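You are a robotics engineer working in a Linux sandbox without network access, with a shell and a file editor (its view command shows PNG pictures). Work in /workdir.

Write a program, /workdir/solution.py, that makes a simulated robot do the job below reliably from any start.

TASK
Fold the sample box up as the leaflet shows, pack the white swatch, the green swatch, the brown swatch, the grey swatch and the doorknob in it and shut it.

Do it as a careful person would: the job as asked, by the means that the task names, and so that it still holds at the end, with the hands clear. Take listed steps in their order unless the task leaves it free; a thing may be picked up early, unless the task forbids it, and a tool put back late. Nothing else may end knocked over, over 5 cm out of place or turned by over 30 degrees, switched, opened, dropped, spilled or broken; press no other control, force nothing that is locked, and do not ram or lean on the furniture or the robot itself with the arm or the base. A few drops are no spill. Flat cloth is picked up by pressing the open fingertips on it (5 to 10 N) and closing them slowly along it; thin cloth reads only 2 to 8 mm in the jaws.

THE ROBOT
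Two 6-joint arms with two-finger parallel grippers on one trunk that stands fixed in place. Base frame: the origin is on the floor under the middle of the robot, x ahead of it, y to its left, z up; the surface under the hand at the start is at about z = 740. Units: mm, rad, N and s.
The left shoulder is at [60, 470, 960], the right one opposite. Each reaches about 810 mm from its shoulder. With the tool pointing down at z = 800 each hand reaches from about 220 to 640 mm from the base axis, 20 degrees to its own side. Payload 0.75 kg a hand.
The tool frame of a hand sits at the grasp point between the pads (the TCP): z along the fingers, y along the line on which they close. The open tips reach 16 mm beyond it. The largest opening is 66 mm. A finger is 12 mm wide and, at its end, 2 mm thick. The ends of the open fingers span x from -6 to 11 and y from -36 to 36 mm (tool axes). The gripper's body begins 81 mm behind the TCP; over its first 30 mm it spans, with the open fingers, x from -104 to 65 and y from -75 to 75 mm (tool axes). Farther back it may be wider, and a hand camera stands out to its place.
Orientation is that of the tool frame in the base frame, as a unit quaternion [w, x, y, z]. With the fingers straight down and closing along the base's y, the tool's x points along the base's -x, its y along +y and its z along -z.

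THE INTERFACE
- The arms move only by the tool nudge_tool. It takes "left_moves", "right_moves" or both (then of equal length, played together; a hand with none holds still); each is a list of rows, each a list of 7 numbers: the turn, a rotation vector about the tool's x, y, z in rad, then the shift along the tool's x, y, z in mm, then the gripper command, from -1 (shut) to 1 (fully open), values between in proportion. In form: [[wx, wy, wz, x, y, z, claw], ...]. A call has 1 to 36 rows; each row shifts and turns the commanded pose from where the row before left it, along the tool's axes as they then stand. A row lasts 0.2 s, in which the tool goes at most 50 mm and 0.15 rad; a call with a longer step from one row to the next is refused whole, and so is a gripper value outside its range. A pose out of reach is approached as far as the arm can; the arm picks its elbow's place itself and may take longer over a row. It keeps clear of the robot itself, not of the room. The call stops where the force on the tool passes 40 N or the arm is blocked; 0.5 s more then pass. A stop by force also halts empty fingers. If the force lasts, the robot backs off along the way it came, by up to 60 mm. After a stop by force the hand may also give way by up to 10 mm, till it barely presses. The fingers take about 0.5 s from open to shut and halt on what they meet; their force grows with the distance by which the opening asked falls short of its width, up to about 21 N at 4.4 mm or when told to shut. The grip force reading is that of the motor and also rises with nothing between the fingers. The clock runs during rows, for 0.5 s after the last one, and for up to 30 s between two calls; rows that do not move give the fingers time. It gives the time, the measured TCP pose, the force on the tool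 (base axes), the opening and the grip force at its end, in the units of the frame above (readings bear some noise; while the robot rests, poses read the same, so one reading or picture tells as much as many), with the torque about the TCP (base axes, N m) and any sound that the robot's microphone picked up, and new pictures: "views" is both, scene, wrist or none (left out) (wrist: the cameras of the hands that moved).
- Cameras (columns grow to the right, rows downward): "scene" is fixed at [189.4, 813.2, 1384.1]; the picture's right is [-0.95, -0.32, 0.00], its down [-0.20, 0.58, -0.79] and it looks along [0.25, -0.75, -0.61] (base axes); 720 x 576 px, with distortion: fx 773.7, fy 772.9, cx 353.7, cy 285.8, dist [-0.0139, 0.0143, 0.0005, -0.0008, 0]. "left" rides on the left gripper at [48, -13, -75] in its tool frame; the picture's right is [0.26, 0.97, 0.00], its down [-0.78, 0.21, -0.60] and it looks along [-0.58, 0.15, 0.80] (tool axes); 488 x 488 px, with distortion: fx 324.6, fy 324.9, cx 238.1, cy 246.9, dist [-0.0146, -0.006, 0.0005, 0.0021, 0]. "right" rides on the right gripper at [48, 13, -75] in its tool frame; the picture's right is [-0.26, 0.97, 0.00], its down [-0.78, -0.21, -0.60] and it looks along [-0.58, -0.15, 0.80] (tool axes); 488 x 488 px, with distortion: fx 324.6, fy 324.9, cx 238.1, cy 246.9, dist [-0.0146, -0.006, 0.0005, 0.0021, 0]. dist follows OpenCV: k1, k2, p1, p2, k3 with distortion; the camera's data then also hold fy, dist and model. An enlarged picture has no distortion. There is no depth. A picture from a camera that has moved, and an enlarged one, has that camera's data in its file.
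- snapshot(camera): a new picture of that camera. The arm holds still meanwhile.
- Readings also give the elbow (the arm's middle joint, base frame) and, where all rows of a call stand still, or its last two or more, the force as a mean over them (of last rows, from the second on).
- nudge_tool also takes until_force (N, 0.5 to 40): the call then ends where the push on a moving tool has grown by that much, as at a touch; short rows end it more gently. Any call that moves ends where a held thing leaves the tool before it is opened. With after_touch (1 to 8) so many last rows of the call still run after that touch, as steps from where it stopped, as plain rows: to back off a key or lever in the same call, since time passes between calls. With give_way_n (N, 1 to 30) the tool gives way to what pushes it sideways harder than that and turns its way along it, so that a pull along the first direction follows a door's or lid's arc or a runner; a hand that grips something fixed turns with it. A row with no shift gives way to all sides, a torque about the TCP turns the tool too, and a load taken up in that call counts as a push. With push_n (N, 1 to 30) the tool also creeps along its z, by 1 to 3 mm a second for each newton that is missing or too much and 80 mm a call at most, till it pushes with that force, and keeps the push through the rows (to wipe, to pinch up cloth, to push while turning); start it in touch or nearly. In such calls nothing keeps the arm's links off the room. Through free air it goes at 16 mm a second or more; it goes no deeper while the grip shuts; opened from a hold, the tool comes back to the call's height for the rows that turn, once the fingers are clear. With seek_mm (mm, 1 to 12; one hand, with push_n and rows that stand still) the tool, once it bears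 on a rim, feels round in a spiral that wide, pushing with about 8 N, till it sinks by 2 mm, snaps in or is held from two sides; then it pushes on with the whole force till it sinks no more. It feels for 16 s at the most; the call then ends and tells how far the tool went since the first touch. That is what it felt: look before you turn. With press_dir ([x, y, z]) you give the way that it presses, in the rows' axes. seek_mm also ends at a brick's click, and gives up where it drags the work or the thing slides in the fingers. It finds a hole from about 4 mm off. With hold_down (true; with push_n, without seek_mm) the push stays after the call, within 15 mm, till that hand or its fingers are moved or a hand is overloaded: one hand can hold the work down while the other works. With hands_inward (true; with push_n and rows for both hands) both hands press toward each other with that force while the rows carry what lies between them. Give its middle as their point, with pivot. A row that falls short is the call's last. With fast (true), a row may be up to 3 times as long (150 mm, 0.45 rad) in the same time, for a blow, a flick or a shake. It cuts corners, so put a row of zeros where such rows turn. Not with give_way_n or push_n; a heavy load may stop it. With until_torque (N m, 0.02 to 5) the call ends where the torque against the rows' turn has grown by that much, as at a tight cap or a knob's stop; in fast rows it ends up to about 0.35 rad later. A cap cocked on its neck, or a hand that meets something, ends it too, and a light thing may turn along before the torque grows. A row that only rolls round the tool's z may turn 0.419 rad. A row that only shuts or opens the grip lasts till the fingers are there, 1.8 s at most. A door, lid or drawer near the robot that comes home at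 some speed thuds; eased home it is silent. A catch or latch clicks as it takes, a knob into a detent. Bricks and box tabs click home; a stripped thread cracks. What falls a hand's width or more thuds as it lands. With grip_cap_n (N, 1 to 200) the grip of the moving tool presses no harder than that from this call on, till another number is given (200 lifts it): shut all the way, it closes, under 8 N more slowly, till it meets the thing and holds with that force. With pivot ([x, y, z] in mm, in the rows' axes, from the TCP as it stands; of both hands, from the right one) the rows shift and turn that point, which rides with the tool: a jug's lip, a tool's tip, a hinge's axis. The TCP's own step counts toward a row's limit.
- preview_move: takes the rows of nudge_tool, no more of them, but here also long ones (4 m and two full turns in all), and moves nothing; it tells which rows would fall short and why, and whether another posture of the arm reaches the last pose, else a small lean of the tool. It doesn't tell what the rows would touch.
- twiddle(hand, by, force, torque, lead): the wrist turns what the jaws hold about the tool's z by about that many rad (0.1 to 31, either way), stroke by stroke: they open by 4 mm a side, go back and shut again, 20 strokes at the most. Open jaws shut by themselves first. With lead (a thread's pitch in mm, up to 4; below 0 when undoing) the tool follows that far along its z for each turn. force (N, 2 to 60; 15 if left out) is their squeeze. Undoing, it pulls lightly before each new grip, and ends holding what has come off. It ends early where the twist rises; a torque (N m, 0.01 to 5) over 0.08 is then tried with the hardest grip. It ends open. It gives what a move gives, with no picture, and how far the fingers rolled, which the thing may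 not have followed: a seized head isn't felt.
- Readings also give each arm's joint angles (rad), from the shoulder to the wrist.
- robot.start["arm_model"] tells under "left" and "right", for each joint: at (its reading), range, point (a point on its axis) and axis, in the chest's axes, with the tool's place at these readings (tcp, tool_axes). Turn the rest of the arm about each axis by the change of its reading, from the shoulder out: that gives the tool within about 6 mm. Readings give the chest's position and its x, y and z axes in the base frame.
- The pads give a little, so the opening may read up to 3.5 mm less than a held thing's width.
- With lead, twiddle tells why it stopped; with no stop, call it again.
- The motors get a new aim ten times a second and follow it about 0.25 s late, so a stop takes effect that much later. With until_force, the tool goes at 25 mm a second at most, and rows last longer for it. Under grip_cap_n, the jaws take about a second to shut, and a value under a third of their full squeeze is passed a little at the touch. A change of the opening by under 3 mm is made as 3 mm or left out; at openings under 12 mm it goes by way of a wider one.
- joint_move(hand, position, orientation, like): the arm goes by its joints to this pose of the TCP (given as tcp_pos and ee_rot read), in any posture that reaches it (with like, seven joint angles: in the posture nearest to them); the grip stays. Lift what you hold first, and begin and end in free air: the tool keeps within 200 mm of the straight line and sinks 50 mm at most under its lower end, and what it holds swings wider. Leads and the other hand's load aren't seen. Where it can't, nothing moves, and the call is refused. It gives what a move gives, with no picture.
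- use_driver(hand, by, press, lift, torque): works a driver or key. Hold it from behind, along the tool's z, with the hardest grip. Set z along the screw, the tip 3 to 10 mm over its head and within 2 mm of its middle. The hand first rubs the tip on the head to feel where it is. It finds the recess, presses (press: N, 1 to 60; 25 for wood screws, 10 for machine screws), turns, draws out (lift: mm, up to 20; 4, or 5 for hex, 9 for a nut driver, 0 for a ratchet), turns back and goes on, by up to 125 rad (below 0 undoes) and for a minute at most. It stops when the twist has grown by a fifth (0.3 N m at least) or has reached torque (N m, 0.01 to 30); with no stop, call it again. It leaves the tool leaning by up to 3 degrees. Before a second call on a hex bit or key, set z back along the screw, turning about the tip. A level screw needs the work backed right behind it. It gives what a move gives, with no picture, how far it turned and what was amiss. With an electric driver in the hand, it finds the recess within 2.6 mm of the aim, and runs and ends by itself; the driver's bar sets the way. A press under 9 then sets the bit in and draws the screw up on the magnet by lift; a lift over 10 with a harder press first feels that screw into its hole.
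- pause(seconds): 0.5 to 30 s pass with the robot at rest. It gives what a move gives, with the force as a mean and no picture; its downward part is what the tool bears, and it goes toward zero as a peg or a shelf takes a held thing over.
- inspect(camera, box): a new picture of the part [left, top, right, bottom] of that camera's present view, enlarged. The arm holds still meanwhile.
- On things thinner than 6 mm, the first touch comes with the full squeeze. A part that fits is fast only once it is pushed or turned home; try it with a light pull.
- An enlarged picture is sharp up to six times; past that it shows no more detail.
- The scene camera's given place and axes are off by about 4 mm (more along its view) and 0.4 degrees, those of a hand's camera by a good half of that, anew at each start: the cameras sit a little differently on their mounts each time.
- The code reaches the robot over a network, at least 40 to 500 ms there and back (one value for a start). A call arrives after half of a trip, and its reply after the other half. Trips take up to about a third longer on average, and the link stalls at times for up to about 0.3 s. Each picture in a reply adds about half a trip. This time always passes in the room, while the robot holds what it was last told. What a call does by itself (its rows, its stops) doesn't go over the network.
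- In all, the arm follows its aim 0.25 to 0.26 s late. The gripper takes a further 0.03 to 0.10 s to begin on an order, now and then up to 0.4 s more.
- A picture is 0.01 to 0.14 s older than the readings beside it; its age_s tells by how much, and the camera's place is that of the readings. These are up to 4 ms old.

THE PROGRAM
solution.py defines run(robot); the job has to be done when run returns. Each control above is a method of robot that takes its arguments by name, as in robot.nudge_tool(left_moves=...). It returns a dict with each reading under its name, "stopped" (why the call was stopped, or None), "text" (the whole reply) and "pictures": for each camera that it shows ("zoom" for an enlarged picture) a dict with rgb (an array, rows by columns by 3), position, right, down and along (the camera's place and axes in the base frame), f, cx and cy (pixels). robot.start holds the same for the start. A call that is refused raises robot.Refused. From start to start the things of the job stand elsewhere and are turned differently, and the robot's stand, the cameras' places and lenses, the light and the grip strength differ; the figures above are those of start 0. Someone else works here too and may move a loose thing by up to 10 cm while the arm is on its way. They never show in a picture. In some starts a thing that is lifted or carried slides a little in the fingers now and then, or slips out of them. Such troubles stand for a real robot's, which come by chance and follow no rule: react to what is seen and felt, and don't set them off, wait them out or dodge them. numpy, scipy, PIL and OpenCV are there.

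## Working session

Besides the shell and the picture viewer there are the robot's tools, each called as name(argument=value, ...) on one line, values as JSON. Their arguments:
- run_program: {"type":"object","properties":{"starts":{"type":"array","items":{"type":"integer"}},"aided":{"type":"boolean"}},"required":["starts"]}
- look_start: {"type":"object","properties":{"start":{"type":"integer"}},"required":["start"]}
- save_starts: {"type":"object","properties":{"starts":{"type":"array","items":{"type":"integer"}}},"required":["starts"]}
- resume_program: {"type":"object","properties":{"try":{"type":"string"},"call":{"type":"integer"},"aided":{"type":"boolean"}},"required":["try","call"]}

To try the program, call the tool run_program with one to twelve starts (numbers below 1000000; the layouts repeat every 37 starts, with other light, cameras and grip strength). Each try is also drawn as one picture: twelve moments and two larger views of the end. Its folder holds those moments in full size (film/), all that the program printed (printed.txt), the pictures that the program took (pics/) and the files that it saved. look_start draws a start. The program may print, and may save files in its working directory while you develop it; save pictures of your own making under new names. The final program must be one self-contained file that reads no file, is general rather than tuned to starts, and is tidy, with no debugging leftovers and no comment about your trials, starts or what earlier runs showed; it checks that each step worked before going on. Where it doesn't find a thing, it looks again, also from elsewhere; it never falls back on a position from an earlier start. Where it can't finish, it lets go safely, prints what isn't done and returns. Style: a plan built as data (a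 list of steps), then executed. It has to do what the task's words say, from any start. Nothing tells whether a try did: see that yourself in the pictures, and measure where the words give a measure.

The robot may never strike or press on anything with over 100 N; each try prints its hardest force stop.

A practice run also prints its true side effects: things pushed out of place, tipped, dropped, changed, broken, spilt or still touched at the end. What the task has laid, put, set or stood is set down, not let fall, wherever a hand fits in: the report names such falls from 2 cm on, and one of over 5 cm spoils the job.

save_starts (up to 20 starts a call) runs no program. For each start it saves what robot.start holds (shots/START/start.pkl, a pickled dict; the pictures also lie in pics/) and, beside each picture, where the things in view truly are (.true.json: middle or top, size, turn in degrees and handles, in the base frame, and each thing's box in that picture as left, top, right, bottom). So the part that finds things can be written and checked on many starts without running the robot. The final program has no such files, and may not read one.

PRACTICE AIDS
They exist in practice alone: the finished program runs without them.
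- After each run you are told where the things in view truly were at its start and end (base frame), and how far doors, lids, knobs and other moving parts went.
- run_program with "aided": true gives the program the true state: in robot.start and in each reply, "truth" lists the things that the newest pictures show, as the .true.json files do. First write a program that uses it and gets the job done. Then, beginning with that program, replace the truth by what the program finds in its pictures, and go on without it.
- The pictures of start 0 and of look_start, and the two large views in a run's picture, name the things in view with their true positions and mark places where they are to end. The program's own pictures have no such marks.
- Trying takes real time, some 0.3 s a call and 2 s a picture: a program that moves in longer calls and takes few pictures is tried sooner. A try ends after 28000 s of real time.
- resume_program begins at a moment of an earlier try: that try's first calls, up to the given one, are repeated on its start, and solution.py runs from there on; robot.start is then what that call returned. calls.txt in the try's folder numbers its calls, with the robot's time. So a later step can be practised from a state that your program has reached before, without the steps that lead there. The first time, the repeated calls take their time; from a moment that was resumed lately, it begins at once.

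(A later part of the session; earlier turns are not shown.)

```bash
cd /workdir && ls && wc -l src/*.py
```

```text
__pycache__
boxm.py
build.py
cal1.pkl
cal1.py
cal2.pkl
cal2.py
cal3.py
cal4.py
cal5.py
dbg.py
dev.py
dev.sh
dev2.py
dev3.py
dev4.py
dev5.py
dry.py
dry2.py
dryall.sh
e1.py
ed.py
fine.txt
fr.py
fr2.py
fr3.py
fr4.py
fr5.py
fv.py
geo.py
harness.py
kin.py
lay.py
lay2.py
lg.sh
mont.py
pics
plat.py
rec
rect.py
rig.py
rig0.py
runs
shots
sol.py
solution.py
src
start0
t1.py
t10.py
t11.py
t12.py
t13.py
t14.py
t15.py
t16.py
t17.py
t18.py
t19.py
t2.py
t3.py
t4.py
t5.py
t6.py
t7.py
t8.py
t9.py
top.py
vis.py
   123 src/a_geometry.py
   105 src/b_box.py
   216 src/c_arm.py
   279 src/d_sight.py
   127 src/d_things.py
   335 src/e_rig.py
   486 src/f_fold.py
   135 src/g_lid.py
   233 src/h_pack.py
    94 src/z_plan.py
  2133 total
```

```bash
cd /workdir && cat src/a_geometry.py src/b_box.py src/c_arm.py
```

```text
"""Folds the sample box, packs the four swatches and the doorknob in it and shuts it.

The job is the list PLAN at the end of this file. Every step looks at the box before it acts and
checks its result; a step that fails lets go, finds the box again and is repeated.

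Box frame: origin under the middle of the floor, u away from the robot, v towards the front wall.
Lengths are in mm, forces in N, fold angles and leans in degrees, joint angles in rad.
"""
import itertools
import re
from collections import namedtuple
from contextlib import suppress
from dataclasses import dataclass, replace

import cv2
import numpy as np
from scipy.spatial.distance import cdist
from scipy.spatial.transform import Rotation

DEG = np.pi / 180
TABLE = 740.0
DOWN = np.array([0.0, 0.0, -1.0])
HANDS = ('left', 'right')
OTHER = {'left': 'right', 'right': 'left'}


class Trouble(Exception):
    """A step did not work out."""


# ---------------------------------------------------------------------------- geometry

def rot_x(angle):
    c, s = np.cos(angle), np.sin(angle)
    return np.array([[1.0, 0, 0], [0, c, -s], [0, s, c]])


def rot_y(angle):
    c, s = np.cos(angle), np.sin(angle)
    return np.array([[c, 0, s], [0, 1.0, 0], [-s, 0, c]])


def rot_z(angle):
    c, s = np.cos(angle), np.sin(angle)
    return np.array([[c, -s, 0], [s, c, 0], [0, 0, 1.0]])


def rot(vector):
    return cv2.Rodrigues(np.asarray(vector, float))[0]


def rotvec(matrix):
    return Rotation.from_matrix(matrix).as_rotvec()


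def norm(vector):
    return np.linalg.norm(vector, axis=-1)


def unit(vector):
    return np.asarray(vector, float) / norm(vector)


def turned(degrees):
    """The complex factor that turns a point y + iz of a cross-section."""
    return np.exp(1j * DEG * degrees)


def wrap(angle, period=2 * np.pi):
    return (angle + period / 2) % period - period / 2


def pose(axes=np.eye(3), at=(0, 0, 0)):
    frame = np.eye(4)
    frame[:3, :3], frame[:3, 3] = axes, at
    return frame


def inverse(frame):
    return pose(frame[:3, :3].T, -frame[:3, :3].T @ frame[:3, 3])


def place(frame, points):
    return np.asarray(points, float) @ frame[:3, :3].T + frame[:3, 3]


def from_twist(twist):
    return pose(rot(twist[:3]), twist[3:6])


def twist(start, end):
    """The turn and the shift from one frame to another, in the first one's axes."""
    step = inverse(start) @ end
    return np.r_[rotvec(step[:3, :3]), step[:3, 3]]


def between(start, end, part):
    return start @ from_twist(twist(start, end) * part)


def moved(frame, shift):
    return pose(frame[:3, :3], frame[:3, 3] + shift)


def raised(frame, height):
    return moved(frame, [0, 0, height])


def backed(frame, distance):
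    return moved(frame, -distance * frame[:3, 2])


def aim(z, x):
    """Axes with this z, and with their x as near to the given one as can be."""
    z = unit(z)
    x = unit(x - z * np.dot(x, z))
    return np.column_stack([x, np.cross(z, x), z])


def on_table(spot):
    """The frame of something that lies at (x, y, yaw)."""
    return pose(rot_z(spot[2]), [spot[0], spot[1], TABLE])


# ---------------------------------------------------------------------------- the box

CARD = 3.0
Panel = namedtuple('Panel', 'parent outward crease outline')


def blank_panels():
    """The blank's panels: what each hangs on, where its crease runs, and its outline when flat."""
    def both_sides(half):
        return np.vstack([half, np.array(half[::-1]) * [-1, 1]])

    tabs = [(42, 199.6), (44, 202.7), (74, 202.7), (76, 199.6)]
    panels = {
        'floor': Panel(None, None, 0, both_sides([(106.5, 91.5), (106.5, -91.5)])),
        'front': Panel('floor', (0, 1), 91.5, both_sides([(107.5, 142.7), (107.5, 91.5)])),
        'top': Panel('front', (0, 1), 142.7, both_sides([(103.8, 149.5), (103.8, 142.7)])),
        'inner': Panel('top', (0, 1), 149.5, both_sides(tabs + [(100.8, 199.6), (103.5, 149.5)])),
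        'back': Panel('floor', (0, -1), 91.5, both_sides([(107.5, -91.5), (107.5, -142.6)])),
        'lid': Panel('back', (0, -1), 142.6, both_sides([(102, -142.6), (102, -315.3)])),
        'tuck': Panel('lid', (0, -1), 315.3, both_sides([(96, -315.3), (85, -358)])),
    }
    side = np.array([(106.5, 88.2), (157.5, 88.2), (157.5, -88.2), (106.5, -88.2)])
    front_ear = np.array([(109.7, 88.2), (109.7, 149.3), (145.6, 149.3), (155.5, 129.5), (155.5, 88.2)])
    back_ear = np.array([(109.7, -88.2), (109.7, -147), (146, -147), (155.5, -127), (155.5, -88.2)])
    wing = np.array([(102, -147), (110, -149.5), (122.7, -158.3), (135.3, -176.2), (144.5, -195),
                     (144.5, -293), (102, -308)])
    for name, sign in (('near', -1), ('far', 1)):
        panels[f'{name} side'] = Panel('floor', (sign, 0), 106.5, side * [sign, 1])
        panels[f'{name} front ear'] = Panel(f'{name} side', (0, 1), 88.2, front_ear * [sign, 1])
        panels[f'{name} back ear'] = Panel(f'{name} side', (0, -1), 88.2, back_ear * [sign, 1])
        panels[f'{name} wing'] = Panel('lid', (sign, 0), 102, wing * [sign, 1])
    return panels


def hinge_frame(panel):
    """x runs along the crease, y out along the flat flap, z off its inner face."""
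    y = np.array([*panel.outward, 0.0])
    axes = np.column_stack([np.cross(y, [0, 0, 1]), y, [0, 0, 1]])
    return pose(axes, y * panel.crease + [0, 0, CARD / 2])


def inside(outline, point):
    return cv2.pointPolygonTest(outline.astype('f4'), tuple(map(float, point)), True)


def face_points(outline, spacing=14):
    """A grid of points that covers a panel."""
    axes = [np.linspace(lo + 1, hi - 1, int((hi - lo) / spacing) + 2)
            for lo, hi in zip(outline.min(0), outline.max(0))]
    return np.array([(*p, CARD / 2) for p in itertools.product(*axes) if inside(outline, p) > -2])


def edge_points(name, spacing=6):
    """Rows of (u, v, direction u, direction v, tolerance) along a panel's edges."""
    outline, rows = PANELS[name].outline, []
    for start, end in zip(outline, np.roll(outline, -1, 0)):
        length, along = norm(end - start), unit(end - start)
        count = int((length - 4) / spacing)
        for k in range(count):
            point = start + along * (2 + (k + 0.5) * (length - 4) / count)
            creased = any(inside(p.outline, point) > -0.5 for n, p in PANELS.items() if n != name)
            rows.append([*point, *along, 1.2 if creased else 0.4])
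    return np.array(rows)


def hangs_on(name, flap):
    return name is not None and (name == flap or hangs_on(PANELS[name].parent, flap))


PANELS = blank_panels()
HINGES = {name: hinge_frame(panel) for name, panel in PANELS.items() if panel.parent}
FACES = {name: face_points(panel.outline) for name, panel in PANELS.items()}
EDGES = {name: edge_points(name) for name in PANELS}
LINEAGE = np.array([[hangs_on(name, flap) for flap in HINGES] for name in PANELS])


@dataclass
class Box:
    """The box at a spot (x, y, yaw), with the angle of each fold."""
    spot: np.ndarray
    folds: dict

    @property
    def frame(self):
        return on_table(self.spot)

    def folded(self, folds):
        return Box(self.spot, {**self.folds, **folds})

    def crease(self, name):
        """The frame of a flap's crease, with y along the flap as it would lie unfolded."""
        return self.panel(PANELS[name].parent) @ HINGES[name]

    def flap(self, name):
        """The frame of a flap's crease, with y along the flap as it stands."""
        return self.crease(name) @ pose(rot_x(self.folds.get(name, 0) * DEG))

    def panel(self, name):
        """The frame that takes a panel's points on the flat blank to where they are now."""
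        return self.frame if name == 'floor' else self.flap(name) @ inverse(HINGES[name])

    def points(self, skip=()):
        return np.vstack([place(self.panel(n), face) for n, face in FACES.items() if n not in skip])


# ---------------------------------------------------------------------------- the arms

SHOULDER = {'left': np.array([60.0, 470, 960]), 'right': np.array([60.0, -470, 960])}
JOINT_SIGN = {'left': np.array([-1, 1, 1, -1, 1, -1.0]), 'right': np.ones(6)}
JOINT_MIN = np.array([-3.054, -1.815, 0.035, -3.054, -1.8326, -3.054])
JOINT_MAX = np.array([3.054, 1.2217, 3.1067, 3.054, 2.199, 3.054])
JOINT_STIFFNESS = np.array([110e3, 280e3, 300e3, 80e3, 80e3, 20e3])
UPPER_ARM, FOREARM, HAND_LENGTH, ELBOW_BEND = 305.86, 300.0, 199.74, 0.196
TIP, TIP_CENTRE = 15.5, 3.7
OPEN = 66.0
FINGER = np.array([(-31, 6, -53), (-3, 0, TIP), (9, 0, TIP), (23, 6, -52), (23, 25, -52),
                   (20, 23, -35), (9, 3, TIP), (-3, 3, TIP), (-24, 23, -35), (-31, 25, -53)])
FINGERTIP = np.array([(-5.1, 0.6, 0.5), (-1.3, -0.2, 16), (8.8, -0.1, 16), (13.2, 5.5, -1)])


def chain(hand, q):
    """The tool's frame, and a point and the axis of each joint."""
    base = rot_z(q[0])
    shoulder = SHOULDER[hand]
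    elbow = shoulder + base @ rot_y(q[1] + ELBOW_BEND)[:, 2] * UPPER_ARM
    fore = base @ rot_y(q[1] + q[2])
    wrist = elbow + fore[:, 2] * FOREARM
    rolled = fore @ rot_z(q[3])
    axes = rolled @ rot_y(q[4]) @ rot_z(q[5])
    return (pose(axes, wrist + axes[:, 2] * HAND_LENGTH),
            np.array([shoulder, shoulder, elbow, wrist, wrist, wrist]),
            np.array([base[:, 2], base[:, 1], base[:, 1], fore[:, 2], rolled[:, 1], axes[:, 2]]))


def forward(hand, q):
    return chain(hand, q)[0]


def jacobian(hand, q):
    tool, points, axes = chain(hand, q)
    return np.vstack([np.cross(axes, tool[:3, 3] - points).T, axes.T])


def solve_joints(hand, tool):
    """The joint angles, elbow up and wrist bent down, that give a tool frame; None if out of reach."""
    wrist = tool[:3, 3] - tool[:3, 2] * HAND_LENGTH - SHOULDER[hand]
    span = norm(wrist)
    if span > UPPER_ARM + FOREARM - 0.5:
        return None
    heading, slope = np.arctan2(wrist[1], wrist[0]), np.arctan2(norm(wrist[:2]), wrist[2])
    upper = slope - np.arccos((UPPER_ARM ** 2 + span ** 2 - FOREARM ** 2) / (2 * UPPER_ARM * span))
    fore = slope + np.arccos((FOREARM ** 2 + span ** 2 - UPPER_ARM ** 2) / (2 * FOREARM * span))
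    rest = (rot_z(heading) @ rot_y(fore)).T @ tool[:3, :3]
    return np.array([heading, upper - ELBOW_BEND, fore - upper + ELBOW_BEND,
                     np.arctan2(rest[1, 2], rest[0, 2]), np.arccos(np.clip(rest[2, 2], -1, 1)),
                     np.arctan2(rest[2, 1], -rest[2, 0])])


def droop(hand, q):
    """How far each joint hangs under the arm's weight, and the friction that this load adds."""
    tool, points, axes = chain(hand, q)
    upper, fore = unit(points[2] - points[1]), unit(points[3] - points[2])
    upper_x, fore_x = np.cross(axes[1], upper), np.cross(axes[4], fore)
    x, z = tool[:3, 0], tool[:3, 2]
    levers = np.array([
        0 * z, -1.155 * upper - 0.294 * upper_x - 0.413 * fore - 0.076 * fore_x - 0.2 * z - 0.037 * x,
        -0.255 * fore + 0.216 * fore_x - 0.071 * z + 0.196 * x, -0.424 * z + 0.06 * x,
        -0.084 * z - 0.039 * x, -0.257 * x])
    friction = 1.188 * (np.cross(0.5 * upper + 0.3 * fore, axes[1])[2] - 0.6)
    return np.cross(levers, axes)[:, 2] * DEG, np.array([0, friction, 0, 0, 0, 0]) * DEG


def read_tool(reply, hand):
    w, x, y, z = reply[f'{hand}_ee_rot']
    return pose(Rotation.from_quat([x, y, z, w]).as_matrix(), reply[f'{hand}_tcp_pos'])


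def read_joints(reply, hand):
    """The joint readings, refined by the more finely read tool pose."""
    q = np.delete(np.array(reply[f'{hand}_joint angles']), 2) * JOINT_SIGN[hand]
    read, model = read_tool(reply, hand), forward(hand, q)
    miss = np.r_[read[:3, 3] - model[:3, 3], rotvec(read[:3, :3] @ model[:3, :3].T)]
    weight = np.array([0.015] * 3 + [1] * 3)
    system = np.vstack([jacobian(hand, q) * weight[:, None], np.eye(6)])
    return q + np.linalg.lstsq(system, np.r_[miss * weight, np.zeros(6)], rcond=None)[0]


def camera_frame(picture):
    return pose(np.column_stack([picture[k] for k in ('right', 'down', 'along')]), picture['position'])


@dataclass
class Way:
    """A waypoint: the tool's true frame, the opening, and the force that the hand leans with.

    A frame or an opening of None stays as it is. It takes steps of at most `step`, `rows` at least.
    """
    tool: np.ndarray = None
    width: float = None
    force: np.ndarray = (0, 0, 0)
    step: float = None
    rows: int = 1


class Arm:
    """One soft arm: turns true tool frames into rows, allowing for its errors, droop and friction.

    `error` holds the joints' offsets and gains, the shift of the base, and the turn and shift of
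    the camera on its mount. Pictures refine it; `learn` refines the friction from the readings.
    """
    SPREAD = np.r_[np.array([2, 1.2, 1.2, 4, 2, 4]) * DEG, [0.004] * 6, [1.0] * 3,
                   [0.2 * DEG] * 3, [1.7, 1.7, 3.0]]
    BIAS_SPREAD = np.array([0.09, 0.09, 0.14, 0.18, 0.16, 0.2]) * DEG
    PIVOT = np.array([380, 0, 850.0])

    def __init__(self, hand, reply, error):
        self.hand, self.error = hand, error
        self.middle = np.array([0.9 * JOINT_SIGN[hand][0], 0.4, 1.6, 0, 1.1, 0])
        self.mount = inverse(read_tool(reply, hand)) @ camera_frame(reply['pictures'][hand])
        self.q = read_joints(reply, hand)
        self.target, self.leaning, self.sent = self.q.copy(), self.q.copy(), self.q.copy()
        self.command = forward(hand, self.q + droop(hand, self.q)[0])
        self.width, self.force = OPEN, np.zeros(3)
        self.play = np.array([0.29, 0.79, 0.46, 0.14, 0.11, 0.31]) * DEG
        self.lead, self.bias = np.zeros(6), np.zeros(6)
        play_spread = np.array([0.05, 0.08, 0.06, 0.04, 0.03, 0.06]) * DEG
        self.doubt = np.diag(np.r_[[3.0] * 3, [0.4 * DEG] * 3, play_spread, self.BIAS_SPREAD] ** 2)

    def tool(self, q=None, error=None):
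        """The true tool frame at these joint readings."""
        q, error = self.q if q is None else q, self.error if error is None else error
        return moved(forward(self.hand, q + error[:6] + error[6:12] * (q - self.middle)), error[12:15])

    def camera(self, q, error):
        return self.tool(q, error) @ self.mount @ from_twist(error[15:])

    def goal(self):
        return self.tool(self.target)

    def joints(self, tool):
        """The joint readings at which the tool truly has this frame; None if there are none."""
        q = solve_joints(self.hand, moved(tool, -self.error[12:15]))
        if q is None:
            return None
        q = (q - self.error[:6] + self.error[6:12] * self.middle) / (1 + self.error[6:12])
        return q if (q > JOINT_MIN + 0.01).all() and (q < JOINT_MAX - 0.01).all() else None

    def reaches(self, tool):
        return self.joints(tool) is not None

    def schedule(self, ways, step):
        """One (joints, opening, force) for each row on the way through the waypoints."""
        plan, last, q = [], Way(self.goal(), self.width, self.force), self.target
        for way in ways:
            way = replace(way, tool=last.tool if way.tool is None else way.tool,
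                          width=last.width if way.width is None else way.width,
                          force=np.array(way.force, float))
            span, size = twist(last.tool, way.tool), way.step or step
            count = max(way.rows, norm(span[3:]) / size, norm(span[:3]) / min(0.115, size / 100))
            for part in np.linspace(0, 1, int(np.ceil(count)) + 1)[1:]:
                before, q = q, self.joints(last.tool @ from_twist(span * part))
                if q is None or np.abs(q - before).max() > 1.2:
                    raise Trouble(f'the {self.hand} arm cannot follow its path')
                plan.append((q, last.width + (way.width - last.width) * part,
                             last.force + (way.force - last.force) * part))
            last = way
        return plan

    def rows_to(self, q, width, force):
        """Rows that aim past the joints' droop and friction, and lean on the tips with the force."""
        self.target, self.width, self.force = q, width, force
        wrench = np.r_[force, np.cross(forward(self.hand, q)[:3, 2] * TIP, force)]
        q = q + jacobian(self.hand, q).T @ wrench / JOINT_STIFFNESS
        self.lead = np.clip(self.lead + (q - self.leaning) / (0.04 * DEG), -1, 1)
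        self.leaning = q
        sag, friction = droop(self.hand, q)
        share = np.interp(norm(force), [5, 18], [1, 0.5])
        self.sent = q + sag + (self.play + friction) * self.lead * share + self.bias
        start, self.command = self.command, forward(self.hand, self.sent)
        span = twist(start, self.command)
        count = int(max(norm(span[:3]) / 0.145, norm(span[3:]) / 48)) + 1
        stages = [start @ from_twist(span * part) for part in np.linspace(0, 1, count + 1)]
        claw = float(np.clip(2 * width / OPEN - 1, -1, 1))
        return [[*map(float, twist(a, b)), claw] for a, b in zip(stages, stages[1:])]

    def set_off(self):
        """Joints that rest short of their aim have to be led that way."""
        short = self.leaning - self.q
        self.lead = np.clip(self.lead + short * (np.abs(short) > 0.1 * DEG) / (0.04 * DEG), -1, 1)

    def stopped(self, commanded):
        """A stop has put the commanded pose where the arm was."""
        self.command, self.leaning, self.lead = forward(self.hand, commanded), self.q.copy(), np.zeros(6)
        self.doubt[:6, :6] += np.diag([4.0] * 3 + [0.6 * DEG] * 3) ** 2

    def learn(self, before, free):
        """Kalman step on the command's offset, the joints' play and a local bias, after a move."""
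        keep = np.exp(-norm(self.q - before) / 0.7)
        fade = np.r_[np.ones(12), [keep] * 6]
        drift = np.r_[np.array([0.3] * 3 + [0.04 * DEG] * 3) ** 2 * (1 - keep), np.zeros(6),
                      self.BIAS_SPREAD ** 2 * (1 - keep ** 2)]
        self.bias = self.bias * keep
        self.doubt = self.doubt * np.outer(fade, fade) + np.diag(drift)
        slid = (np.abs(self.lead) > 0.99) & ((self.q - before) * self.lead > 0.25 * DEG)
        if not free or not slid.any():
            return
        sag, friction = droop(self.hand, self.q)
        offset, weight = np.eye(6), np.array([1, 1, 1, 200, 200, 200])[:, None]
        offset[:3, 3:] = np.cross(np.eye(3), self.command[:3, 3] - self.PIVOT).T
        by_offset = -np.linalg.pinv(jacobian(self.hand, self.q) * weight, 1e-2) @ (offset * weight)
        model = np.c_[by_offset, np.diag(self.lead), np.eye(6)][slid]
        miss = (self.sent - self.q - sag - (self.play + friction) * self.lead - self.bias)[slid]
        noise = np.eye(slid.sum()) * (0.08 * DEG) ** 2
        gain = self.doubt @ model.T @ np.linalg.inv(model @ self.doubt @ model.T + noise)
        change = gain @ miss
        self.doubt = self.doubt - gain @ model @ self.doubt
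        turn = rot(change[3:6])
        self.command = pose(turn, self.PIVOT + change[:3] - turn @ self.PIVOT) @ self.command
        self.play, self.bias = self.play + change[6:12], self.bias + change[12:]
```

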